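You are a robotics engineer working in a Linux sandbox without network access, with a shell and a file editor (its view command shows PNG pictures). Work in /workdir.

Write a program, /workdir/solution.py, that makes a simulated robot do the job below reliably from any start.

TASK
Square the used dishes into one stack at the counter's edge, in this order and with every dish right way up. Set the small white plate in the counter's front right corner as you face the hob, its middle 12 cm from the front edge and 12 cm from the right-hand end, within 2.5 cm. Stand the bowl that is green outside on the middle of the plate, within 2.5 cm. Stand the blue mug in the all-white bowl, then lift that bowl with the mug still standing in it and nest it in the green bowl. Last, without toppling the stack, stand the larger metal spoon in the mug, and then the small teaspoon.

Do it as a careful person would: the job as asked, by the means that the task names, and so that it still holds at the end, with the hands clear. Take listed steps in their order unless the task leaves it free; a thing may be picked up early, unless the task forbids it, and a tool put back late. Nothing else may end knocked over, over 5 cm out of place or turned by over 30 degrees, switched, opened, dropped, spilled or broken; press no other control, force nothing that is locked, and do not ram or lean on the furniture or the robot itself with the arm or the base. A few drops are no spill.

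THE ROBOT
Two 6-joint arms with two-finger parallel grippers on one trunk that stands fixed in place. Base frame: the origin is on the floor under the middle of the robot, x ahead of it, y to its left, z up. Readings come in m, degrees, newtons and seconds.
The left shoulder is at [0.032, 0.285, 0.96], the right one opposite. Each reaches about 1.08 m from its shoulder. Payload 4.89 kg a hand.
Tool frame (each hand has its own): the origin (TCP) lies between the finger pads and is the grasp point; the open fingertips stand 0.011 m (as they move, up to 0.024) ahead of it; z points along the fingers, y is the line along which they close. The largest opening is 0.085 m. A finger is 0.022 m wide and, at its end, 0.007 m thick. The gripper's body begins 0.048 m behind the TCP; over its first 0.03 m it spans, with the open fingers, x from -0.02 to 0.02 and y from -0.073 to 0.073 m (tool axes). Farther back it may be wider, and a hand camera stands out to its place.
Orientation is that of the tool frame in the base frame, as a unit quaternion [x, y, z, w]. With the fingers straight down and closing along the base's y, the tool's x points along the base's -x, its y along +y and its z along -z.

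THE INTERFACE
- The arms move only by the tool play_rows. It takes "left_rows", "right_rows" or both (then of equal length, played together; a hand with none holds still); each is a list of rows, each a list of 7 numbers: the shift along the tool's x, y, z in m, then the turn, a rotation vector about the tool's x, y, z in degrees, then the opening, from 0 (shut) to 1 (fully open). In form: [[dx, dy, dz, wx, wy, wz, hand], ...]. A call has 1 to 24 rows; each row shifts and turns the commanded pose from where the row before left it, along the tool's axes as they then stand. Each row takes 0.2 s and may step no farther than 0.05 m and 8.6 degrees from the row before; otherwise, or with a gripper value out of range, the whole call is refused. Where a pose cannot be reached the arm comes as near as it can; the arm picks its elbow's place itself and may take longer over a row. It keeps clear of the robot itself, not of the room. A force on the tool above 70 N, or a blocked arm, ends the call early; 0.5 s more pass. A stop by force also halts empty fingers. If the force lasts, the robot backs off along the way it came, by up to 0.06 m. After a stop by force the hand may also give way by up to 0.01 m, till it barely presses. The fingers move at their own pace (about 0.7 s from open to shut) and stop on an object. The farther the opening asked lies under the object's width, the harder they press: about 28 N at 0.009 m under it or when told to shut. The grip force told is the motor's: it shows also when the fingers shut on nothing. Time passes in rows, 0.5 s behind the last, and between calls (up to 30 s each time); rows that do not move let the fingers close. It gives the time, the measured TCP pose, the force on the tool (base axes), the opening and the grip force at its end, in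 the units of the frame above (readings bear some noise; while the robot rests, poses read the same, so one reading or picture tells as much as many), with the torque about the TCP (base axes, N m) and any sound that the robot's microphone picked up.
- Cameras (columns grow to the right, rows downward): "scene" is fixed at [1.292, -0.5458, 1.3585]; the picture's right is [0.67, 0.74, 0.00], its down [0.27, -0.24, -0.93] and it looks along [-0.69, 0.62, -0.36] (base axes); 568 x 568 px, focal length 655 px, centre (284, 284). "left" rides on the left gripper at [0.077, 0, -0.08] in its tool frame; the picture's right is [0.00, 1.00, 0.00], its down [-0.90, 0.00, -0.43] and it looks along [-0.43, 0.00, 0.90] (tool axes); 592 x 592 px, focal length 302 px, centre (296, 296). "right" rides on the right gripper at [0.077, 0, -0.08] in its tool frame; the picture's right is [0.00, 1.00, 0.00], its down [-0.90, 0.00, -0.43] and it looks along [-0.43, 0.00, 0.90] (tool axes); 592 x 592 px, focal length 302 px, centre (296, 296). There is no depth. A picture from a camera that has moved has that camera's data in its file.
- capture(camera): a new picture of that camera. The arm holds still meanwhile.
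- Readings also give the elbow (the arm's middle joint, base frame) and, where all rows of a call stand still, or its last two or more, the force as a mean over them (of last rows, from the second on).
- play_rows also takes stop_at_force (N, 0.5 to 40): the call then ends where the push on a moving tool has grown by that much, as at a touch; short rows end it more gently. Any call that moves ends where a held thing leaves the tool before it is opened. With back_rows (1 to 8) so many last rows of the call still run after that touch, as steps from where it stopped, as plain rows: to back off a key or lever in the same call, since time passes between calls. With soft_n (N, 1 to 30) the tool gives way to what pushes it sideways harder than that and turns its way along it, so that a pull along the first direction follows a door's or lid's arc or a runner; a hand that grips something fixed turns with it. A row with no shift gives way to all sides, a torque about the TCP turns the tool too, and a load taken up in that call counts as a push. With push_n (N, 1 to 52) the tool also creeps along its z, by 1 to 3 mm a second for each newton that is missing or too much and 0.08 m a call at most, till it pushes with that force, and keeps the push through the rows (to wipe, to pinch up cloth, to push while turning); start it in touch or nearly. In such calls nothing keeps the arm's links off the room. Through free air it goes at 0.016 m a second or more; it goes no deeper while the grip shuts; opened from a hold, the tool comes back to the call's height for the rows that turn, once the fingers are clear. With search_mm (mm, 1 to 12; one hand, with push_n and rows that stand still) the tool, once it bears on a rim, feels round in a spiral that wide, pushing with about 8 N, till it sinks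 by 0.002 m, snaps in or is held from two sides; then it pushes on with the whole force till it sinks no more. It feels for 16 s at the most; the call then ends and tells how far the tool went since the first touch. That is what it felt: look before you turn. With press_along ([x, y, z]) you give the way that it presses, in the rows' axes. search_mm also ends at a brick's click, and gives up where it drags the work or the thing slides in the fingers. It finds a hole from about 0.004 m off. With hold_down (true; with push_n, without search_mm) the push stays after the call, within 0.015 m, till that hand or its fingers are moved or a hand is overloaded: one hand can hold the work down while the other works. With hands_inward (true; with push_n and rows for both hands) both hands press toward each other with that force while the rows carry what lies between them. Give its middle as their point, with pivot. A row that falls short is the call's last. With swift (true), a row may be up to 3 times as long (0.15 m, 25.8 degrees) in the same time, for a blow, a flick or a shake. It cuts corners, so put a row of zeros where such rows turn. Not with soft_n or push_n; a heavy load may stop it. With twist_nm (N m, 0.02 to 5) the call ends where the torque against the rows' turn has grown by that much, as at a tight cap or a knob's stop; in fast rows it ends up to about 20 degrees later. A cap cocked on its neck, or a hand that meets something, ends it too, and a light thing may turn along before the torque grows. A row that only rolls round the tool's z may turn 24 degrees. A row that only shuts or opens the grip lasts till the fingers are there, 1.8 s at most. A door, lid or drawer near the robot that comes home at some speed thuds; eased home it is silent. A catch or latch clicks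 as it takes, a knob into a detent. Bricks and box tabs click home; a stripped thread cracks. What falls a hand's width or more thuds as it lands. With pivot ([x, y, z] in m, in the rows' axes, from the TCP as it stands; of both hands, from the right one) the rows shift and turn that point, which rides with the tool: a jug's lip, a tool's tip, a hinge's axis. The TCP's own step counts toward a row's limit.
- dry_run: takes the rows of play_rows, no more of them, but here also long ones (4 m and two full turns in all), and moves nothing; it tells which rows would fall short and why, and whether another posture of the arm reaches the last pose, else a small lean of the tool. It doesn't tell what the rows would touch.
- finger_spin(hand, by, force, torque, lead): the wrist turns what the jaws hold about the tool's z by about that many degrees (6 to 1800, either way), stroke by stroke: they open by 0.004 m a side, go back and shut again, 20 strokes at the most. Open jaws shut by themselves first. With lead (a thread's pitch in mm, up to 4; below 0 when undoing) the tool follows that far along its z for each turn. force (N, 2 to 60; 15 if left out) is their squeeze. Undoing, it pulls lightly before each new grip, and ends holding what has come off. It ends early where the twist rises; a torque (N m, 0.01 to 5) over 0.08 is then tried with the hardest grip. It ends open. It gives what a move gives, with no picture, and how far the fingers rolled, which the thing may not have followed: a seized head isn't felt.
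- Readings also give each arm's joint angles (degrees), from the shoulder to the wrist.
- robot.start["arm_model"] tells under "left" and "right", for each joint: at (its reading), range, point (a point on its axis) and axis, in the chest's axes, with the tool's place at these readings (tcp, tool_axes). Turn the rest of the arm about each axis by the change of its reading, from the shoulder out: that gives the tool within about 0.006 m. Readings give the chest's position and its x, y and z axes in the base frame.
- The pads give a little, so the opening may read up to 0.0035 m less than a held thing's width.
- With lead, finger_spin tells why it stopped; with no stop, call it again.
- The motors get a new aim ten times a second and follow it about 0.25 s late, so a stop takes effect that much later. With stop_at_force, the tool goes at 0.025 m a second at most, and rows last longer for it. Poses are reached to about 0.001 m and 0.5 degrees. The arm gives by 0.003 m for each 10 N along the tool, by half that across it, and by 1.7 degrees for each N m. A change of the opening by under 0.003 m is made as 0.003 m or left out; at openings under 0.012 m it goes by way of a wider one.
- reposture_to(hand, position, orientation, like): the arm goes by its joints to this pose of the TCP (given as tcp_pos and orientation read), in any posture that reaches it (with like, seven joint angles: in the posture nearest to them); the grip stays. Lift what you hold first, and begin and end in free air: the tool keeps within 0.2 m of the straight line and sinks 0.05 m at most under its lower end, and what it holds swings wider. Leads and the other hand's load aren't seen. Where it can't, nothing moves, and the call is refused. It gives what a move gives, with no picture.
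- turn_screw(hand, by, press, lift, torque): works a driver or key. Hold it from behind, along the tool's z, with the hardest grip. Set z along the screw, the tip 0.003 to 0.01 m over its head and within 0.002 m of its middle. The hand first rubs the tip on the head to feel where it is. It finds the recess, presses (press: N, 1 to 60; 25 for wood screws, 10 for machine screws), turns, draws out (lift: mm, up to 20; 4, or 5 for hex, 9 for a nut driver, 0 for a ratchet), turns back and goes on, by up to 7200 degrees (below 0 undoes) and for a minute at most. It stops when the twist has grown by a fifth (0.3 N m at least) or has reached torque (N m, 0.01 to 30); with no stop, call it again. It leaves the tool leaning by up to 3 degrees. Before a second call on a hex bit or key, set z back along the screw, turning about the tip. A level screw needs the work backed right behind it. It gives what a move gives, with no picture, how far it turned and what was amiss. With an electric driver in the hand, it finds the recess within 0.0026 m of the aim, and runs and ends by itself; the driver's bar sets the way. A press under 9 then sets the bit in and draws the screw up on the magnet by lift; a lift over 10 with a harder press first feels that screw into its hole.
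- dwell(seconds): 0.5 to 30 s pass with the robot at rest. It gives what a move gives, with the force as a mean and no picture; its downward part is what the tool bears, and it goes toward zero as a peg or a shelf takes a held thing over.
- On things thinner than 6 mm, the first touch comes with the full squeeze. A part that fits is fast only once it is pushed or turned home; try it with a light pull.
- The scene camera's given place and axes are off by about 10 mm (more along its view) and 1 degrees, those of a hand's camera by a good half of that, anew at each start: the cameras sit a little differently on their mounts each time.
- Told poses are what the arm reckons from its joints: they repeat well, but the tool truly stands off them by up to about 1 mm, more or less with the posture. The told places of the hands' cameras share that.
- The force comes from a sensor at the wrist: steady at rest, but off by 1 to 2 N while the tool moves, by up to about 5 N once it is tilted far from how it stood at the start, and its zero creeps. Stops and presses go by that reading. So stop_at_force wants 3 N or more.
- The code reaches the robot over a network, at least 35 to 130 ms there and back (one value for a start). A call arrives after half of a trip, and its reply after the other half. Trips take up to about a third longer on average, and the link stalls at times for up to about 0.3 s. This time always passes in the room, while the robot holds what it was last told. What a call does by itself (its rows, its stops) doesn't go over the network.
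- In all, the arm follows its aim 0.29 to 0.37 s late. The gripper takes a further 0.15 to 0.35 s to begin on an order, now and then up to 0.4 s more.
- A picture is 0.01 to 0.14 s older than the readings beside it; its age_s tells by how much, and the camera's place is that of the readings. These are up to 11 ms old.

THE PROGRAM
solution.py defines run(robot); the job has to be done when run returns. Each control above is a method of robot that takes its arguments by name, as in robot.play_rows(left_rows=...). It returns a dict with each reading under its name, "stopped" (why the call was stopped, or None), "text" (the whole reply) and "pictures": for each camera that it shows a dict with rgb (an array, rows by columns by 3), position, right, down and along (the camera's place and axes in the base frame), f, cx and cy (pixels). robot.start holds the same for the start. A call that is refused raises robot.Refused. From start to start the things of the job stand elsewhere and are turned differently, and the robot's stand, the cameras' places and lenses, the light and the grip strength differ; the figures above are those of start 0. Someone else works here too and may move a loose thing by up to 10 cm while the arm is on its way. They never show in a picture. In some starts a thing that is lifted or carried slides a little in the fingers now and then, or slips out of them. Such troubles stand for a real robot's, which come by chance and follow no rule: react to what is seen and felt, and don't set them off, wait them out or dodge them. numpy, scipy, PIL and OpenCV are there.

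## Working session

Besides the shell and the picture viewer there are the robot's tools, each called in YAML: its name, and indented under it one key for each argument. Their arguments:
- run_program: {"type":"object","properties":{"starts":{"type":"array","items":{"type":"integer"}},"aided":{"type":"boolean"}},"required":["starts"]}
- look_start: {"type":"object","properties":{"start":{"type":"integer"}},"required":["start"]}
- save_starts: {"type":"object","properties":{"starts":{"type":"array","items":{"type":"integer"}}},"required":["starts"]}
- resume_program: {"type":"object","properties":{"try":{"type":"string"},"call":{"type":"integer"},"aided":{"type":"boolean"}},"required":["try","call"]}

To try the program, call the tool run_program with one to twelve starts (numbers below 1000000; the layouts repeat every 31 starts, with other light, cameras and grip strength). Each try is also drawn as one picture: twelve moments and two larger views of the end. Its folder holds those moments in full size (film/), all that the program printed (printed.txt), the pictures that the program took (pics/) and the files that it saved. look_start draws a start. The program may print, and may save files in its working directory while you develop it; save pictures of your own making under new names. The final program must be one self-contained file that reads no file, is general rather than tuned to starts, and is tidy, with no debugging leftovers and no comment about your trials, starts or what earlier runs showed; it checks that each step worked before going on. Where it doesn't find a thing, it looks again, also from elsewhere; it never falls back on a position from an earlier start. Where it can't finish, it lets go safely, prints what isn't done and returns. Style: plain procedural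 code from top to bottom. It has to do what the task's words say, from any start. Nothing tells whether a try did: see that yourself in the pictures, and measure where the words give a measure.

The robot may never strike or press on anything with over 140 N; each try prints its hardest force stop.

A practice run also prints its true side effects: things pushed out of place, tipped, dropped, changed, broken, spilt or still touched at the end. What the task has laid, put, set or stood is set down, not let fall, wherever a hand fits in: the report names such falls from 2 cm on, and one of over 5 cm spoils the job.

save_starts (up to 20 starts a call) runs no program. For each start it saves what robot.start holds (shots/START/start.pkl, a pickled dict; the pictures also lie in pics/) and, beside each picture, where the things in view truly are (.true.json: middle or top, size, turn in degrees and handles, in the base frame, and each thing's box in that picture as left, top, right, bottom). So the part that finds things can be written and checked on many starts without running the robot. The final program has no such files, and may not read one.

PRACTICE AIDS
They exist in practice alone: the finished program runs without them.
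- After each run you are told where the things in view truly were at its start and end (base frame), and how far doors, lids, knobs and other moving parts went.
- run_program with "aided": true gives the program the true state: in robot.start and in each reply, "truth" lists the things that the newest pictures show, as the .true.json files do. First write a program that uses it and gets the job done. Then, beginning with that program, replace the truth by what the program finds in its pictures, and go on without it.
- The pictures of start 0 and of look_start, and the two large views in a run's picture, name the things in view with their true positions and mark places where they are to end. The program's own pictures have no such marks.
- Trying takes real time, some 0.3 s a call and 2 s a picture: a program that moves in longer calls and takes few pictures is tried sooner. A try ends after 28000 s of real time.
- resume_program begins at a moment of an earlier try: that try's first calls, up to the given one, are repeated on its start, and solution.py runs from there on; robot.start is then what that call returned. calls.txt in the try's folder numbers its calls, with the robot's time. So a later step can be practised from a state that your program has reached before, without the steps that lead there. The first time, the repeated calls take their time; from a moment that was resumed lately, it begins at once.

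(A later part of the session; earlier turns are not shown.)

```bash
cd /workdir; cat src/c_spoons.py src/d_motion.py
```

```text
# ---------------------------------------------------------------- finding the spoons

def spoon_outline(name):
    """Points round a spoon (x towards its head, z up), their outward normals, and the part of each.

    Parts 0 and 1 are the two sides of the handle, 2 and 3 those of the head.
    """
    loop = np.vstack([SPOON_SHAPE, SPOON_SHAPE[-2::-1] * [1, -1, 1]]) * LENGTH[name]
    run = np.r_[0, np.cumsum(norm(np.diff(loop, axis=0)))]
    points, before, after = (
        np.column_stack([np.interp((np.arange(80) + shift) * run[-1] / 80, run, part) for part in loop.T])
        for shift in (0.5, 0.2, 0.8))
    return points, unit(np.cross(UP, after - before)), 2 * (points[:, 0] > 0.68 * LENGTH[name]) + (points[:, 1] < 0)


def outline_contrast(view, points, normals):
    """How sharply the picture changes across an outline (0 to 1), best if darker outside, and where it shows."""
    gap = normals * norm(points - view.eye)[..., None] * 1.3 / view.f
    pixels = [project(view, points + shift * gap) for shift in (-1, 1, 3)]
    inner, outer, beyond = (sample(view.grey, at) for at in pixels)
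    drop = np.maximum(inner - outer, 0.6 * (outer - inner))
    valid = seen(view, pixels[2])
    return drop / (drop + np.abs(outer - beyond) + 0.12) * valid, valid


def fit_spoon(views, name, end, yaw, reach=0.006):
    """Fit a lying spoon to the pictures: the end of its handle, its heading and how well it fits."""
    points, normals, parts = spoon_outline(name)
    half = LENGTH[name] / 2
    middle = end + half * heading(yaw)
    steps = np.array(list(itertools.product(np.linspace(-1, 1, 9), repeat=3)))
    for size in (reach, reach / 3, reach / 9):
        yaws = yaw + np.degrees(steps[:, 2] * size / half)
        middles = middle + steps * FLAT * size
        axes = np.stack([heading(yaws), heading(yaws + 90), np.tile(UP, (len(yaws), 1))], 1)
        outline = middles[:, None] + (points - half * X) @ axes
        total, count = np.sum([outline_contrast(view, outline, normals @ axes) for view in views], 0)
        member = parts[:, None] == np.arange(4)
        score = (total @ member / np.maximum(count @ member, 0.8 * member.sum(0))).prod(1) ** 0.25
        middle, yaw = middles[score.argmax()], yaws[score.argmax()]
    return SimpleNamespace(end=middle - half * heading(yaw), yaw=wrap(yaw), score=score.max())


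def spot_spoon(views, name, middle, span):
    """The best fit of a spoon that lies on the counter within span of a place on it."""
    step, pad, levels = 0.002, 52, np.array([0.004, 0.009, 0.014])
    fields = []
    for level in levels:
        grid = level_grid(middle, span + pad * step, middle[2] + level, step)
        total, count = np.zeros(grid.shape[:2] + (2,), np.float32), 0.5
        for view in views:
            pixels = project(view, grid)
            valid = cv2.erode(seen(view, pixels).astype(np.float32), np.ones((5, 5), np.uint8))[..., None]
            slope = np.stack(np.gradient(cv2.GaussianBlur(sample(view.grey, pixels), (0, 0), 0.7)), -1)
            total += valid * slope / (norm(slope)[..., None] + 0.08)
            count = count + valid
        fields.append(np.moveaxis(total / count, -1, 0).copy())
    points, normals, parts = spoon_outline(name)
    layers = np.abs(points[:, 2:] - levels).argmin(1)
    inner = grid[pad:-pad, pad:-pad]
    size, guesses = len(inner), []
    for yaw in range(0, 360, 3):
        cells = np.rint((points - LENGTH[name] / 2 * X) @ turn(UP, yaw).T / step).astype(int) + pad
        sums = np.zeros((4, size, size), np.float32)
        for (i, j, _), (nx, ny, _), layer, part in zip(cells, (normals @ turn(UP, yaw).T).tolist(), layers, parts):
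            slope = fields[layer][:, i:i + size, j:j + size]
            sums[part] -= nx * slope[0] + ny * slope[1]
        score = (sums.clip(0) + 1).prod(0)
        guesses.append((score.max(), yaw, inner.reshape(-1, 3)[score.argmax()] - levels[-1] * UP))
    fits = []
    while guesses and len(fits) < 8:
        _, yaw, at = max(guesses, key=lambda guess: guess[0])
        fits.append(fit_spoon(views, name, at - LENGTH[name] / 2 * heading(yaw), yaw))
        guesses = [guess for guess in guesses if abs(wrap(guess[1] - yaw)) > 10]
    return max(fits, key=lambda fit: fit.score)


def spoon_handles(view, mouth):
    """The headings of the spoons' handles in a picture from above the mug: straight edges across its rim."""
    angle, skew, lean = np.array(list(itertools.product(range(360), range(-45, 46, 3), (35, 15)))).T
    shaft = np.tan(np.radians(lean))[:, None] * heading(angle + skew) + UP
    rise = np.linspace(-0.033, np.where(lean > 25, 0.02, 0.045), 30, axis=1)
    pixels = project(view, mouth + 0.032 * heading(angle)[:, None] + rise[..., None] * shaft[:, None])
    along = unit(pixels[:, -1:] - pixels[:, :1])
    slope = sample(np.dstack(np.gradient(view.grey)[::-1]), pixels)
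    edge = np.abs(dot(slope, along[..., ::-1] * [1, -1])) - 2 * np.abs(dot(slope, along))
    score = (np.clip(edge / 0.03, 0, 1) * ~is_blue(sample(view.rgb, pixels))).mean(1)
    found = []
    while score.max() > 0.68:
        found.append(angle[score.argmax()])
        score[np.abs(wrap(angle - found[-1])) < 24] = 0
    return found


# ---------------------------------------------------------------- the arms and the room they need

SHOULDER = np.array([0.06, -0.42, 0.96])
JOINT_RANGE = np.array([[-170, 170], [-95, 112], [8, 160], [-20, 230], [12, 146], [-175, 175]])
CAMERA = np.array([0.077, 0, -0.08])
FINGERTIP, WRIST = 0.0237, 0.242
# The hand as balls in tool axes: x, y, z and radius. The first six are the fingers and knuckles.
HAND_BALLS = np.array([
    [0, 0.012, 0.012, 0.011], [0, -0.012, 0.012, 0.011], [0, 0.024, -0.025, 0.016], [0, -0.024, -0.025, 0.016],
    [0, 0.048, -0.063, 0.02], [0, -0.048, -0.063, 0.02], [0, 0, -0.09, 0.04], [0, 0, -0.13, 0.045],
    [0, 0, -0.18, 0.045], [0.08, 0, -0.095, 0.03]])
ARM_RADII = np.array([0.055, 0.055, 0.055, 0.045, 0.045, 0.06, 0.07, 0.055, 0.07, 0.08])
# Room left for whatever else stands at the back: from this far behind the front edge, this high.
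BACK_ROOM = np.array([[0, 0], [0.29, 0.032], [0.41, 0.085], [0.41, 0.19]])


class Trouble(Exception):
    """Something went wrong that a fresh try at the step may mend."""


def posture(hand, pos, rot):
    """Joint angles for tool poses (nan out of reach), and the middles of balls that cover hand and arm."""
    flip = np.array([1, -1 if hand == 'left' else 1, 1])
    palm = pos[..., None, :] + np.einsum('...ij,kj->...ki', rot, HAND_BALLS[:, :3])
    thumb, finger = rot[..., 0] * flip, rot[..., 2] * flip
    wrist = pos * flip - WRIST * finger - SHOULDER
    with np.errstate(invalid='ignore'):
        swivel = bearing(wrist) - np.degrees(np.arcsin(0.134 / norm(wrist * FLAT)))
        ahead, aside = heading(swivel), heading(swivel + 90)
        dip = np.arctan2(-dot(finger, ahead), -finger[..., 2])
        out, high = dot(wrist, ahead) - 0.1 * np.cos(dip), wrist[..., 2] + 0.1 * np.sin(dip)
        bend = np.arccos((out ** 2 + high ** 2 - 0.425 ** 2 - 0.392 ** 2) / (2 * 0.425 * 0.392))
        sway = np.arccos(dot(finger, aside))
    lean = np.arctan2(out, high) - np.arctan2(0.392 * np.sin(bend), 0.425 + 0.392 * np.cos(bend))
    forward = np.cos(dip) * dot(thumb, ahead) - np.sin(dip) * thumb[..., 2]
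    upward = np.sin(dip) * dot(thumb, ahead) + np.cos(dip) * thumb[..., 2]
    roll = np.arctan2(np.sin(sway) * dot(thumb, aside) + np.cos(sway) * upward, -forward)
    angles = np.degrees(np.stack([np.radians(swivel), lean, bend, lean + bend - dip, sway, roll], -1))
    elbow = 0.425 * (np.sin(lean)[..., None] * ahead + np.cos(lean)[..., None] * UP)
    cuff, offset = out[..., None] * ahead + high[..., None] * UP, 0.136 * aside
    links = [wrist, cuff + offset, cuff, (2 * cuff + elbow) / 3, (cuff + 2 * elbow) / 3, elbow,
             elbow + offset, elbow / 2 + offset, offset, 0 * offset]
    return angles, np.concatenate([palm, (np.stack(links, -2) + SHOULDER) * flip], -2)


def other(hand):
    return HANDS[hand == 'left']


def rest_pose(hand):
    return np.array([0.36, 0.8 if hand == 'left' else -0.8, 1.2]), tool(0)


def other_pose(w, hand):
    """Where the other hand stands while this one works."""
    return tcp(w, other(hand)) if w.helper else rest_pose(other(hand))


def freedom(angles, balls, others):
    """How far postures are from the joints' ends in degrees, or -1 where the robot would touch itself."""
    radii = np.r_[HAND_BALLS[:, 3], ARM_RADII]
    apart = norm(balls[..., :15, None, :] - others[..., None, :, :]) - radii[:15, None] - radii
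    apart[..., :10, :10] += 0.04
    folded = norm(balls[..., :10, None, :] - balls[..., None, 13:, :]) - radii[:10, None] - radii[13:]
    spare = np.minimum(angles - JOINT_RANGE[:, 0], JOINT_RANGE[:, 1] - angles).min(-1)
    return np.where((apart.min((-1, -2)) > 0.06) & (folded.min((-1, -2)) > 0.01), spare, -1)


def obstacles(w, skip):
    """What stands on the counter, as upright cylinders: x, y, the height of the top and the radius."""
    found = [[*rim.middle, RADIUS[name]] for name, rim in w.rim.items() if name not in skip]
    if MUG in w.rim and MUG not in skip:
        mouth = w.rim[MUG].middle
        found.append([*(mouth + 0.06 * heading(w.handle) - 0.012 * UP), 0.018])
        found += [[*(mouth + 0.055 * heading(lean) + 0.07 * UP), 0.025]
                  for name, lean in w.standing.items() if name not in skip]
    return np.array(found).reshape(-1, 4)


def gaps(w, middles, radii, depths, skip):
    """The level and the upright gap from each part to each obstacle, the counter and its back first.

    A part reaches by its radius to the sides and by its depth downwards.
    """
    things = obstacles(w, skip)
    level = np.concatenate([BACK_ROOM[:, 0] - ((middles - w.corner) @ w.inward)[..., None],
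                            norm(middles[..., None, :2] - things[:, :2]) - things[:, 3]], -1)
    upright = (middles[..., 2] - depths)[..., None] - np.r_[w.top + BACK_ROOM[:, 1], things[:, 2]]
    return level - radii[:, None], upright


def body_gaps(w, balls, skip):
    """The gaps of the hand, wrist and forearm. Only the arm is kept above the tallest pots."""
    radii = np.r_[HAND_BALLS[:, 3], ARM_RADII[:5]]
    level, upright = gaps(w, balls[..., :15, :], radii, radii, skip)
    upright[..., :8, 3] = upright[..., 9, 3] = 1
    return level, upright


def strain(w, hand, pos, rot, skip=()):
    """The cost of tool poses for being tight, awkward or stretched (inf if impossible), and their joint angles."""
    angles, balls = posture(hand, pos, rot)
    spare = freedom(angles, balls, posture(other(hand), *other_pose(w, hand))[1])
    level, upright = body_gaps(w, balls, skip)
    upright[..., :6, :3] = upright[..., 6, 0] = 1
    room = np.maximum(level, upright).min((-1, -2))
    cost = np.clip(1 - spare / 30, 0, 1) ** 2 + np.clip(1 - room / 0.03, 0, None) ** 2
    cost += 3 * np.clip((47 - angles[..., 2]) / 36, 0, 1) ** 2
    return np.where((spare > 3) & (room > -0.012), cost, np.inf), angles


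# ---------------------------------------------------------------- moving

def tcp(w, hand):
    return np.array(w.read[hand + '_tcp_pos']), Rotation.from_quat(w.read[hand + '_orientation']).as_matrix()


def working(w):
    return [hand for hand in (w.busy, w.helper) if hand]


def alongside(pos, rot, second):
    """The poses of a second hand that keeps its place and axes in those of the first."""
    return pos + rot @ second[0], rot @ second[1]


def sweep(start, begin, pos, rot, spin=0, bow=0, lever=0):
    """Poses from one to another, turning about the upright by spin more than needed.

    The point that lies lever behind the TCP goes straight, or bowed sideways.
    """
    quaternion = Rotation.from_matrix(rot @ begin.T).as_quat()
    twist = wrap(np.degrees(2 * np.arctan2(quaternion[2], quaternion[3])))
    swing = Rotation.from_matrix(turn(UP, -twist) @ rot @ begin.T).as_rotvec()
    count = int(max(norm(pos - start) / 0.015, abs(twist + spin) / 4, np.degrees(norm(swing)) / 4)) + 2
    share = np.linspace(0, 1, count)[:, None]
    turns = Rotation.from_rotvec(np.radians(twist + spin) * share * UP) * Rotation.from_rotvec(share * swing)
    axes = turns.as_matrix() @ begin
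    first, last = start - lever * begin[:, 2], pos - lever * rot[:, 2]
    pivots = first + share * (last - first) + bow * np.sin(np.pi * share) * np.cross(UP, last - first)
    return pivots + lever * axes[..., 2], axes


def route(w, hand, start, begin, pos, rot, second=None):
    """The lowest way from one pose to another that leaves room under the hand and its load, or None.

    A second hand that goes along is given by its place and axes in the first one's axes.
    """
    load = w.load
    margin, skip = (0.015, load.skip) if load else (0.03, ())
    best = (np.inf, None)
    for spin, bow, lever in itertools.product((0, 360, -360), (0, 0.12, -0.12, 0.25, -0.25), (0, WRIST)):
        places, axes = sweep(start, begin, pos, rot, spin, bow, lever)
        level, upright = body_gaps(w, posture(hand, places, axes)[1], skip)
        lift = np.where(level < margin, margin - upright, 0).max((1, 2)).clip(0)
        cost = abs(spin) / 720 + abs(bow) / 20 + lever / 5
        if load:
            middles = places[:, None] + np.einsum('nij,kj->nki', axes, load.parts[:, :3])
            level, upright = gaps(w, middles, load.parts[:, 3], load.parts[:, 4], skip)
            upright[..., 3] = 1
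            upright[..., 0] -= 0.015
            lift = np.maximum(lift, np.where(level < 0.012, margin - upright, 0).max((1, 2)))
            inside = np.minimum((middles - w.corner) @ w.inward, (middles - w.corner) @ w.along).mean(1)
            cost += np.clip(0.13 - inside, 0, None).mean()
        else:
            lift = np.maximum(lift, w.top + HEIGHT[MUG] + 0.045 - places[:, 2])
        index = np.arange(len(lift))
        places = places + (lift - 0.012 * np.abs(index - index[:, None])).max(1)[:, None] * UP
        places, axes = np.vstack([start, places, pos]), np.concatenate([[begin], axes, [rot]])
        angles, balls = posture(hand, places, axes)
        beside = posture(other(hand), *(alongside(places, axes, second) if second else other_pose(w, hand)))
        spare = freedom(angles, balls, beside[1])
        if second:
            angles, spare = np.hstack([angles, beside[0]]), np.minimum(spare, freedom(*beside, balls))
        cost += places[:, 2].mean()
        if spare[3:].min() > 0 and np.abs(np.diff(angles, axis=0)).max() < 60 and cost < best[0]:
            best = (cost, (places, axes))
    return best[1]


def play(w, rows, **options):
    """Play each hand's rows as far as they reach; tell whether a touch ended them. Any other stop is trouble."""
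    for first in range(0, max(map(len, rows.values())), 24):
        w.read = w.robot.play_rows(**{hand + '_rows': rows[hand][first:first + 24] for hand in rows}, **options)
        stopped = w.read['stopped'] or ''
        if w.load and all(w.read[hand + '_grip_width'] < 0.001 for hand in rows):
            name = w.load.name
            lose_load(w)
            raise Trouble(f'the {name} slipped out of the fingers')
        if 'as much as was asked' in stopped:
            return True
        if stopped:
            raise Trouble('an arm was stopped')
        if 'out of reach' in w.read['text']:
            break
    return False


def rows_through(places, axes, opening):
    turns = Rotation.from_matrix(axes)
    return np.column_stack([turns[:-1].inv().apply(np.diff(places, axis=0)),
                            (turns[:-1].inv() * turns[1:]).as_rotvec(degrees=True),
                            np.full(len(places) - 1, opening)]).tolist()


def follow(w, hand, places, axes, step, touch=None):
    """Take the tool through poses by rows of up to step; tell whether a push of touch newtons ended it.

    A second hand on the load goes along.
    """
    turns = Rotation.from_matrix(axes)
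    swings = np.degrees((turns[:-1].inv() * turns[1:]).magnitude())
    effort = np.maximum(norm(np.diff(places, axis=0)) / step, swings / min(7.5, 250 * step))
    effort = np.r_[0, np.cumsum(effort + 1e-6)]
    paces = np.ones(int(effort[-1]) + 1)
    if touch is None:
        paces = np.r_[0.3, 0.65, paces[1:], 0.65, 0.3]
    marks = np.minimum(np.r_[0, np.cumsum(paces)] / paces.sum(), 1) * effort[-1]
    places = np.column_stack([np.interp(marks, effort, part) for part in places.T])
    axes = Slerp(effort, turns)(marks).as_matrix()
    rows = {hand: rows_through(places, axes, w.opening[hand])}
    if w.load and w.load.second:
        rows[w.helper] = rows_through(*alongside(places, axes, w.load.second), w.opening[w.helper])
    return play(w, rows, **({'stop_at_force': touch} if touch else {}))


def slide(w, hand, pos, rot=None, step=0.015, touch=None):
    """Move the tool straight to a pose; tell whether it was stopped by a touch."""
    start, begin = tcp(w, hand)
    return follow(w, hand, *sweep(start, begin, pos, begin if rot is None else rot), step, touch)


def travel(w, hand, pos, rot):
    """Bring a hand to a pose over whatever lies between. The other hand rests unless the two work together."""
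    if not w.helper:
        if w.busy == other(hand):
            rest(w)
        w.busy = hand
    second = w.load and w.load.second
    step = 0.015 if second else 0.022 if w.load else 0.04
    way = route(w, hand, *tcp(w, hand), pos, rot, second)
    if way is None and not (w.load and w.load.name in RADIUS):
        midway = np.array([0.55, np.clip(tcp(w, hand)[0][1], -0.3, 0.4), w.top + 0.2])
        upright = route(w, hand, *tcp(w, hand), midway, tool(bearing(midway - rest_pose(hand)[0] * Y)))
        if upright is not None:
            follow(w, hand, *upright, step)
            way = route(w, hand, *tcp(w, hand), pos, rot)
    if way is None:
        raise Trouble(f'the {hand} arm has no way to go')
    follow(w, hand, *way, step)
    if norm(tcp(w, hand)[0] - pos) > 0.015 or np.trace(tcp(w, hand)[1].T @ rot) < 2.98:
        raise Trouble(f'the {hand} arm fell short')


def rest_helper(w):
    if w.helper:
        travel(w, w.helper, *rest_pose(w.helper))
        w.helper = None


def rest(w):
    """Put the working hands aside."""
    rest_helper(w)
    if w.busy:
        travel(w, w.busy, *rest_pose(w.busy))
        w.busy = None


def set_fingers(w, opening):
    """Open or shut the working hands."""
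    w.opening.update(dict.fromkeys(working(w), opening))
    play(w, dict.fromkeys(working(w), [[0, 0, 0, 0, 0, 0, opening]] * 3))


def gripping(w):
    """Whether the working hands have shut on something thin."""
    return all(0.0015 < w.read[hand + '_grip_width'] < 0.016 for hand in working(w))


def back_off(w, distance=0.045):
    for hand in working(w):
        pos, rot = tcp(w, hand)
        slide(w, hand, pos - distance * rot[:, 2])


def look(w, hand):
    view = make_view(hand, w.robot.capture(camera=hand)['pictures'][hand], w.read[hand + '_grip_width'])
    remount(view, w.mounts[hand])
    return view


def look_at(w, place, distance, pitch, avoid=()):
    """A picture of a place, from a heading well away from those to avoid; also that heading."""
    sight = unit(np.array([-0.22, 0, 1]))
    options = list(itertools.product(range(-180, 180, 20), (0, 12, 24)))
    rot = np.array([tool(yaw, pitch + more) for yaw, more in options])
    pos = place - rot @ (distance * sight + CAMERA)
    penalty = [more / 10 + 3 * sum(abs(wrap(yaw - used)) < 50 for used in avoid) for yaw, more in options]
    choices = []
    for hand in HANDS:
        cost, angles = strain(w, hand, pos, rot)
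        turning = np.abs(angles - posture(hand, *tcp(w, hand))[0]).max(1)
        cost = np.nan_to_num(cost + penalty + turning / 180 + (hand != w.busy), nan=np.inf, posinf=np.inf)
        choices.append((cost.min(), hand, cost.argmin()))
    cost, hand, best = min(choices)
    if np.isinf(cost):
        return None, 0
    travel(w, hand, pos[best], rot[best])
    return look(w, hand), options[best][0]
```

```bash
cd /workdir; cat src/e_dishes.py
```

```text
# ---------------------------------------------------------------- keeping track of the dishes

def survey(w):
    """Look over the counter with both hands; learn the cameras' mounts, the counter and the dishes."""
    tour = {'right': [(0.50, -0.22, 1.20, 0, 0), (0.56, -0.36, 1.16, 65, 10), (0.66, -0.25, 1.16, 0, -20),
                      (0.62, -0.10, 1.16, -65, 5), (0.72, -0.28, 1.16, 0, 15)],
            'left': [(0.52, 0.18, 1.20, 0, 0), (0.52, 0.36, 1.15, 65, 5), (0.60, 0.48, 1.14, 0, -20),
                     (0.54, 0.58, 1.16, -65, 10), (0.50, 0.45, 1.14, 0, 15)]}
    views = [make_view(hand, w.read['pictures'][hand], w.read[hand + '_grip_width']) for hand in HANDS]
    slide(w, 'left', *rest_pose('left'), step=0.04)
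    for shift in (0 * X, 0.05 * UP - 0.08 * X, 0.03 * (X - Y + UP)):
        for hand, stops in tour.items():
            for *place, yaw, pitch in stops:
                slide(w, hand, place + shift, tool(yaw, pitch), step=0.04)
                views.append(look(w, hand))
            slide(w, hand, *rest_pose(hand), step=0.04)
        counter = calibrate(views)
        corner = counter and find_corner([view for view in views if view.hand == 'right'], counter[0])
        if corner:
            break
    else:
        return False
    (w.top, w.mounts), (w.corner, w.inward, w.along) = counter, corner
    for name in (MUG, GREEN, WHITE, PLATE):
        middle = w.corner + 0.3 * w.inward + 0.5 * w.along + HEIGHT[name] * UP
        spot_dish(w, views[2:], name, middle, 0.7)
    return True


def unhidden(w, view, name, level):
    """The view without what the other dishes hide of a rim at this level, and without the plate's rim."""
    free = view.free.copy()
    for cover, rim in w.rim.items():
        above = min(HEIGHT[cover], rim.middle[2] - level)
        body = np.vstack([ring(cover, depth, 0.003) for depth in np.linspace(0, max(above, 0), 4)])
        pixels = project(view, placed(body, np.r_[rim.middle, np.cross(UP, rim.axis)[:2]]))
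        pixels = pixels[(pixels != -99).all(1)].clip(-3000, 3000)
        if cover == name or not len(pixels):
            continue
        outline = cv2.convexHull(pixels.astype(np.int32))
        if above > 0.01:
            cv2.fillConvexPoly(free, outline, 0)
        elif cover == PLATE:
            cv2.polylines(free, [outline], True, 0, 7)
    return SimpleNamespace(**{**vars(view), 'free': free})


def looks_like(w, views, name, rim):
    """Whether a rim belongs to this dish, by its outer colour or else by where the dishes were."""
    if name == PLATE:
        return True
    share = wall_share(views, name, rim.middle, is_blue if name == MUG else is_green)
    if share is not None:
        return share < 0.25 if name == WHITE else share > 0.35
    return name in w.rim and norm((rim.middle - w.rim[name].middle) * FLAT) < 0.12


def spot_dish(w, views, name, middle=None, span=0.13):
    """Find a dish where it was, or else near there on the same level; note it and tell whether it was found."""
    known = middle is None
    middle = w.rim[name].middle if known else middle
    views = [unhidden(w, view, name, middle[2]) for view in views]

    def guesses():
        if known:
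            yield middle
        if span:
            yield from rim_candidates(views, RADIUS[name], middle[2], middle, span)

    for guess in guesses():
        near = [view for view in views if norm((view.eye - guess) * FLAT) < max(2 * (view.eye - guess)[2], 0.3)]
        rim = fit_rim(near, name, guess, loose=0.003, tilt=4, least=50 if guess is middle else 70)
        if rim.support > 0.5 and abs(rim.middle[2] - guess[2]) < 0.012 and looks_like(w, near, name, rim):
            rim.middle[2] = middle[2]
            if name == MUG:
                stayed = name in w.rim and norm(rim.middle - w.rim[name].middle) < 0.006
                w.mug_views = w.mug_views + near if stayed else near
                w.handle = handle_bearing(w.mug_views, rim.middle, w.handle)
            w.rim[name] = rim
            w.unsure.discard(name)
            return True
    return False


def lookouts(w, last):
    """Places to search: round the last known one from three sides, then all along the counter, anew each time."""
    row = [w.corner + depth * w.inward + run * w.along
           for depth in (0.09, 0.25, 0.42) for run in np.arange(0.1 + 0.07 * (len(w.troubles) % 3), 1.3, 0.21)]
    if last is None:
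        return row
    return [last] * 3 + sorted(row, key=lambda place: norm(place - last))


def search_dish(w, name):
    """Look for a dish with an empty hand, from one place after another."""
    last = w.rim[name].middle if name in w.rim else None
    level = w.top + HEIGHT[name]
    used = []
    for place in lookouts(w, last):
        view, yaw = look_at(w, place if place is last else place * FLAT + level * UP, 0.27, 18,
                            used if place is last else ())
        used.append(yaw)
        if view and (last is not None and spot_dish(w, [view], name, span=0)
                     or BASE_OF.get(name) in w.rim and spot_dish(w, [view], name, seat(w, name), 0.04)
                     or spot_dish(w, [view], name, place * FLAT + level * UP, 0.2)):
            return
    raise Trouble(f'the {name} is nowhere to be seen')


def follow_load(w):
    """Bring the record of the carried dishes up to date with the hand."""
    pos, rot = tcp(w, w.busy)
    for name, (middle, axis) in w.load.rims.items():
        w.rim[name] = SimpleNamespace(middle=pos + rot @ middle, axis=rot @ axis)
    if MUG in w.load.rims:
        w.handle = bearing(rot @ w.load.handle)


def note_load(w, name):
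    """Record how a dish, what it bears and a helping hand sit in the working hand, and the room that is needed."""
    pos, rot = tcp(w, w.busy)
    second = w.helper and (rot.T @ (tcp(w, w.helper)[0] - pos), rot.T @ tcp(w, w.helper)[1])
    rims = {dish: (rot.T @ (w.rim[dish].middle - pos), rot.T @ w.rim[dish].axis) for dish in CARRIED[name]}
    parts = [[*rims[name][0], RADIUS[name], HEIGHT[name] + 0.01 * (name != MUG)]]
    handle = rot.T @ heading(w.handle)
    if name == MUG:
        parts.append([*(rims[name][0] + 0.06 * handle), 0.018, 0.08])
    w.load = SimpleNamespace(name=name, skip=tuple(rims), rims=rims, handle=handle, parts=np.array(parts),
                             second=second)


def settle(w, level):
    """Note that the load now stands upright with its rim at a level, and is to be looked at."""
    sink = w.rim[w.load.name].middle[2] - level
    for name in w.load.skip:
        w.rim[name] = SimpleNamespace(middle=w.rim[name].middle - sink * UP, axis=UP)
    w.unsure.update(w.load.skip)


def lose_load(w):
    """The load has left the hand: it is to be looked for on the counter below."""
    if w.load.name in RADIUS:
        follow_load(w)
        settle(w, w.top + HEIGHT[w.load.name])
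    else:
        w.spoon_place[w.load.name] = tcp(w, w.busy)[0] * FLAT + w.top * UP
    w.load = w.attempt = None


# ---------------------------------------------------------------- moving the dishes

BASE_OF = {GREEN: PLATE, MUG: WHITE, WHITE: GREEN}
CARRIED = {PLATE: (PLATE,), GREEN: (GREEN,), MUG: (MUG,), WHITE: (WHITE, MUG)}
# How far a dish's rim stands above that of the dish under it.
RISE = {GREEN: 0.054, MUG: 0.0405, WHITE: 0.025}
# Rim grips: the radius, the fingers' inward tilt and how deep they reach.
RIM_GRIP = {GREEN: (0.0725, 20, 0.02), MUG: (0.0365, 0, 0.028), WHITE: (0.0728, 21, 0.019)}
DISH_OPENING = {PLATE: 0.19, GREEN: 0.32, MUG: 0.3, WHITE: 0.25}
# The angles by which a dish may be turned on its way.
SPINS = np.arange(-120, 121, 15)


def seat(w, name, handle=0):
    """Where a dish's rim belongs. The mug stands a little off the middle, to leave room for its handle."""
    if name == PLATE:
        return w.corner + 0.12 * (w.inward + w.along) + HEIGHT[PLATE] * UP
    return w.rim[BASE_OF[name]].middle + RISE[name] * UP - (name == MUG) * 0.0065 * heading(handle)


def in_place(w, name, slack=0.014):
    off = w.rim[name].middle - seat(w, name, w.handle)
    return norm(off * FLAT) < slack + 0.008 * (name == MUG) and abs(off[2]) < 0.005


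def dish_grips(w, name):
    """Ways to take a dish: the TCP from the middle of its rim, tool axes, the way in, and a penalty."""
    grips = []
    for angle, side in itertools.product(range(-180, 180, 10), (1, -1)):
        out = heading(angle)
        if name == PLATE:
            rot = tool(angle + 180, 60, 90 * side)
            under = 0.0912 * out + (0.0023 - HEIGHT[PLATE]) * UP
            grips.append((under - rot @ [0, -0.015 * np.sign(rot[2, 1]), FINGERTIP], rot, -0.04 * out, 0))
            continue
        radius, tilt, depth = RIM_GRIP[name]
        from_handle = abs(wrap(angle - w.handle))
        penalty = 0
        if name == MUG and from_handle < 65:
            continue
        if name == WHITE:
            crowding = (w.rim[MUG].middle - w.rim[WHITE].middle) @ out
            penalty = max(crowding, 0) * 120 + 5 * (from_handle < 55)
        for lean in range(-45, 46, 15) if name == MUG else (0,):
            rot = tool(angle + 180, tilt, 90 * side) @ turn(Y, lean)
            grips.append((radius * out + (depth - FINGERTIP) * rot[:, 2], rot, 0.045 * rot[:, 2],
                          penalty + abs(lean) / 60))
    return [np.array(column) for column in zip(*grips)]


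def shunned(w, name, hand, axes):
    """A penalty for tool axes like those with which this step has come to grief."""
    return sum(0.4 * (np.einsum('ij,nij->n', rot, axes) > 2.85) for *step, rot in w.mishaps if step == [name, hand])


def grip_costs(w, name, hand, grips):
    """How awkward each grip is for a hand, from taking a dish to setting it on its seat, for each of the SPINS."""
    offsets, axes, ways, penalty = grips
    skip = CARRIED[name] + ((GREEN,) if name == WHITE else ())
    middle, target = w.rim[name].middle, seat(w, name, w.handle)
    cost, angles = strain(w, hand, middle + offsets, axes, CARRIED[name])
    cost += strain(w, hand, middle + offsets - ways + 0.07 * UP, axes, CARRIED[name])[0] / 2
    cost += penalty + shunned(w, name, hand, axes)
    costs = []
    for spin in SPINS:
        spun = turn(UP, spin)
        places = target + offsets @ spun.T
        low, ends = strain(w, hand, places, spun @ axes, skip)
        high = strain(w, hand, places - ways @ spun.T + 0.08 * UP, spun @ axes, skip)[0]
        unwound = np.abs((ends - angles)[:, 5]) < abs(spin) + 110
        costs.append(np.where(unwound, cost + low + high / 2 + abs(spin) / 200, np.inf))
    return np.array(costs) + 0.1 * (hand != w.busy)


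def cheapest(costs):
    """The indices of the least finite costs, the least first."""
    order = np.argsort(costs, None)[:min(np.isfinite(costs).sum(), 60)]
    return list(zip(*np.unravel_index(order, costs.shape)))


def plan_dish(w, name):
    """The least awkward way to take a dish and to set it on its seat, turned if that helps.

    The bowl with the mug may pry one hand open, so it is taken from the left and the right if both hands
    reach it. For that the mug's handle is best turned to the front or the back.
    """
    offsets, axes, ways, _ = grips = dish_grips(w, name)
    costs = np.array([grip_costs(w, name, hand, grips) for hand in HANDS])
    if name == MUG:
        costs += heading(w.handle + SPINS)[:, 1:2] ** 4
    choices = [(SPINS[spin], {HANDS[hand]: k}) for hand, spin, k in cheapest(costs)]
    if name == WHITE:
        sides = bearing(offsets)
        skew = 180 - np.abs(wrap(sides[:, None] - sides))
        leftward = heading(sides)[:, 1] + heading(sides + SPINS[:, None])[..., 1]
        pairs = (costs[0] - leftward / 4)[:, :, None] + (costs[1] + leftward / 4)[:, None]
        pairs += np.where(skew < 45, (skew / 40) ** 2, np.inf)
        choices[:0] = [(SPINS[spin], {'right': right, 'left': left}) for spin, left, right in cheapest(pairs)]
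    for spin, choice in choices:
        grips = [SimpleNamespace(hand=hand, offset=offsets[k], rot=axes[k], way=ways[k]) for hand, k in choice.items()]
        lead, spun = grips[0], turn(UP, spin)
        second = grips[1:] and (lead.rot.T @ (grips[1].offset - lead.offset), lead.rot.T @ grips[1].rot)
        if route(w, lead.hand, w.rim[name].middle + lead.offset, lead.rot,
                 seat(w, name, w.handle) + spun @ lead.offset, spun @ lead.rot, second) is not None:
            return grips, spun
    raise Trouble(f'the {name} is out of reach')


def stays_put(w, name):
    """Look at a dish again; tell whether it stands and is turned as it was."""
    middle, handle = w.rim[name].middle, w.handle
    if not spot_dish(w, [look(w, w.busy)], name):
        w.unsure.add(name)
        return False
    return norm(w.rim[name].middle - middle) < 0.01 and abs(wrap(w.handle - handle)) < 25


def take_dish(w, name):
    """Approach a dish, looking again on the way, and grip its rim; give the grips and the turn to its seat."""
    for _ in range(5):
        rest_helper(w)
        if name in w.unsure:
            search_dish(w, name)
        grips, spun = plan_dish(w, name)
        w.attempt = (name, grips[0].hand, grips[0].rot)
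        for helper, grip in zip((None, 'left'), grips):
            w.helper, w.opening[grip.hand] = helper, DISH_OPENING[name]
            travel(w, grip.hand, w.rim[name].middle + grip.offset - grip.way + 0.07 * UP, grip.rot)
        if not stays_put(w, name):
            continue
        for grip in grips:
            if slide(w, grip.hand, w.rim[name].middle + grip.offset - grip.way, grip.rot, 0.005, touch=6):
                raise Trouble(f'something is in the way of the {name}')
        if stays_put(w, name):
            break
    else:
        raise Trouble(f'the {name} does not stay put')
    middle = w.rim[name].middle
    for grip in grips:
        slide(w, grip.hand, middle + grip.offset, grip.rot, 0.005, touch=7)
        if norm(tcp(w, grip.hand)[0] - middle - grip.offset) > 0.004:
            raise Trouble(f'the fingers did not get round the rim of the {name}')
    set_fingers(w, 0)
    if not gripping(w):
        raise Trouble(f'the fingers missed the rim of the {name}')
    w.rim[name], w.home = SimpleNamespace(middle=middle, axis=UP), (middle, grips)
    note_load(w, name)
    return grips, spun


def gauge_load(w, view):
    """See how the carried dish sits in the fingers now; it may have slid or drooped."""
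    follow_load(w)
    name, held = w.load.name, w.rim[w.load.name]
    pinches = np.array([pos + (FINGERTIP - 0.01) * rot[:, 2] for pos, rot in (tcp(w, hand) for hand in working(w))])
    hinge = np.cross(UP, held.middle - pinches[0])
    view = unhidden(w, view, name, held.middle[2])
    fits = [fit_rim([view], name, pinches[0] + turn(hinge, droop) @ (held.middle - pinches[0]), loose=0.01, tilt=12,
                    axis=turn(hinge, droop) @ held.axis, least=40, pinches=pinches)
            for droop in range(0, 8 if w.helper else 36, 7)]
    rim = max(fits, key=lambda fit: fit.support)
    if rim.support > 0.5 and norm(rim.middle - held.middle) < 0.06:
        sag = turn(np.cross(held.axis, rim.axis), np.degrees(norm(np.cross(held.axis, rim.axis))))
        for dish in w.load.skip:
            w.rim[dish] = SimpleNamespace(middle=rim.middle + sag @ (w.rim[dish].middle - held.middle),
                                          axis=sag @ w.rim[dish].axis)
        note_load(w, name)
    if w.rim[name].axis[2] < np.cos(np.radians(14)):
        raise Trouble(f'the {name} sags in the fingers')


def pose_for(w, rot, middle):
    """The tool pose near these axes that holds the carried dish level with its rim at a place."""
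    offset, axis = w.load.rims[w.load.name]
    tilt = np.cross(rot @ axis, UP)
    if norm(tilt) > 0.035:
        rot = Rotation.from_rotvec(tilt).as_matrix() @ rot
    return middle - rot @ offset, rot


def lower_dish(w, rot, middle):
    """Lower the carried dish till it rests with its rim about at a place; tell whether it got there."""
    name = w.load.name
    pos, rot = pose_for(w, rot, middle)
    touch = 7 if name == WHITE and not w.helper else 5
    slide(w, w.busy, pos - (0 if name == PLATE else 0.008) * UP, rot, 0.004, touch)
    follow_load(w)
    off = tcp(w, w.busy)[0] - pos
    return off[2] < 0.01 and norm(off * FLAT) < 0.008


def let_go(w, grips, spun, level):
    """Leave the carried dish standing with its rim at a level, and draw the hands away."""
    name = w.load.name
    follow_load(w)
    settle(w, level)
    w.load = None
    set_fingers(w, DISH_OPENING[name])
    for grip in grips:
        slide(w, grip.hand, tcp(w, grip.hand)[0] - spun @ grip.way)
        slide(w, grip.hand, tcp(w, grip.hand)[0] + 0.08 * UP, step=0.03)
    rest_helper(w)


def carry_over_seat(w, name, rot):
    """Carry a dish to just above its seat, checking the grip and the dish below; give the seat or None."""
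    hand = w.busy
    if name == PLATE:
        travel(w, hand, *pose_for(w, rot, seat(w, name) + 0.035 * UP))
        return seat(w, name)
    base, handle = BASE_OF[name], bearing(rot @ w.load.handle)
    for _ in range(4):
        above = seat(w, name, handle) * FLAT + (w.rim[base].middle[2] + HEIGHT[name] + 0.026) * UP
        if norm(above - w.rim[name].middle) < 0.03:
            slide(w, hand, *pose_for(w, rot, above), step=0.006)
        else:
            travel(w, hand, *pose_for(w, rot, above))
        view = look(w, hand)
        gauge_load(w, view)
        if not spot_dish(w, [view], base):
            w.unsure.add(base)
            return None
        if base != WHITE and not in_place(w, base, 0.022):
            return None
        if norm((w.rim[name].middle - seat(w, name, handle)) * FLAT) < 0.004 and w.rim[name].axis[2] > 0.998:
            break
    return seat(w, name, handle)


def stack_dish(w, name):
    """Take a dish, set it on its seat and see where it has come to stand."""
    grips, spun = take_dish(w, name)
    hand, rot = w.busy, spun @ grips[0].rot
    slide(w, hand, tcp(w, hand)[0] + 0.025 * UP, step=0.008)
    if name == WHITE:
        gauge_load(w, look(w, hand))
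    for _ in range(3):
        middle = carry_over_seat(w, name, rot)
        if middle is None:
            break
        if lower_dish(w, rot, middle):
            let_go(w, grips, spun, middle[2])
            view = look(w, hand)
            for dish in reversed(CARRIED[name]):
                spot_dish(w, [view], dish, span=0.05)
            return
    raise Trouble(f'the {name} did not go onto its seat')
```

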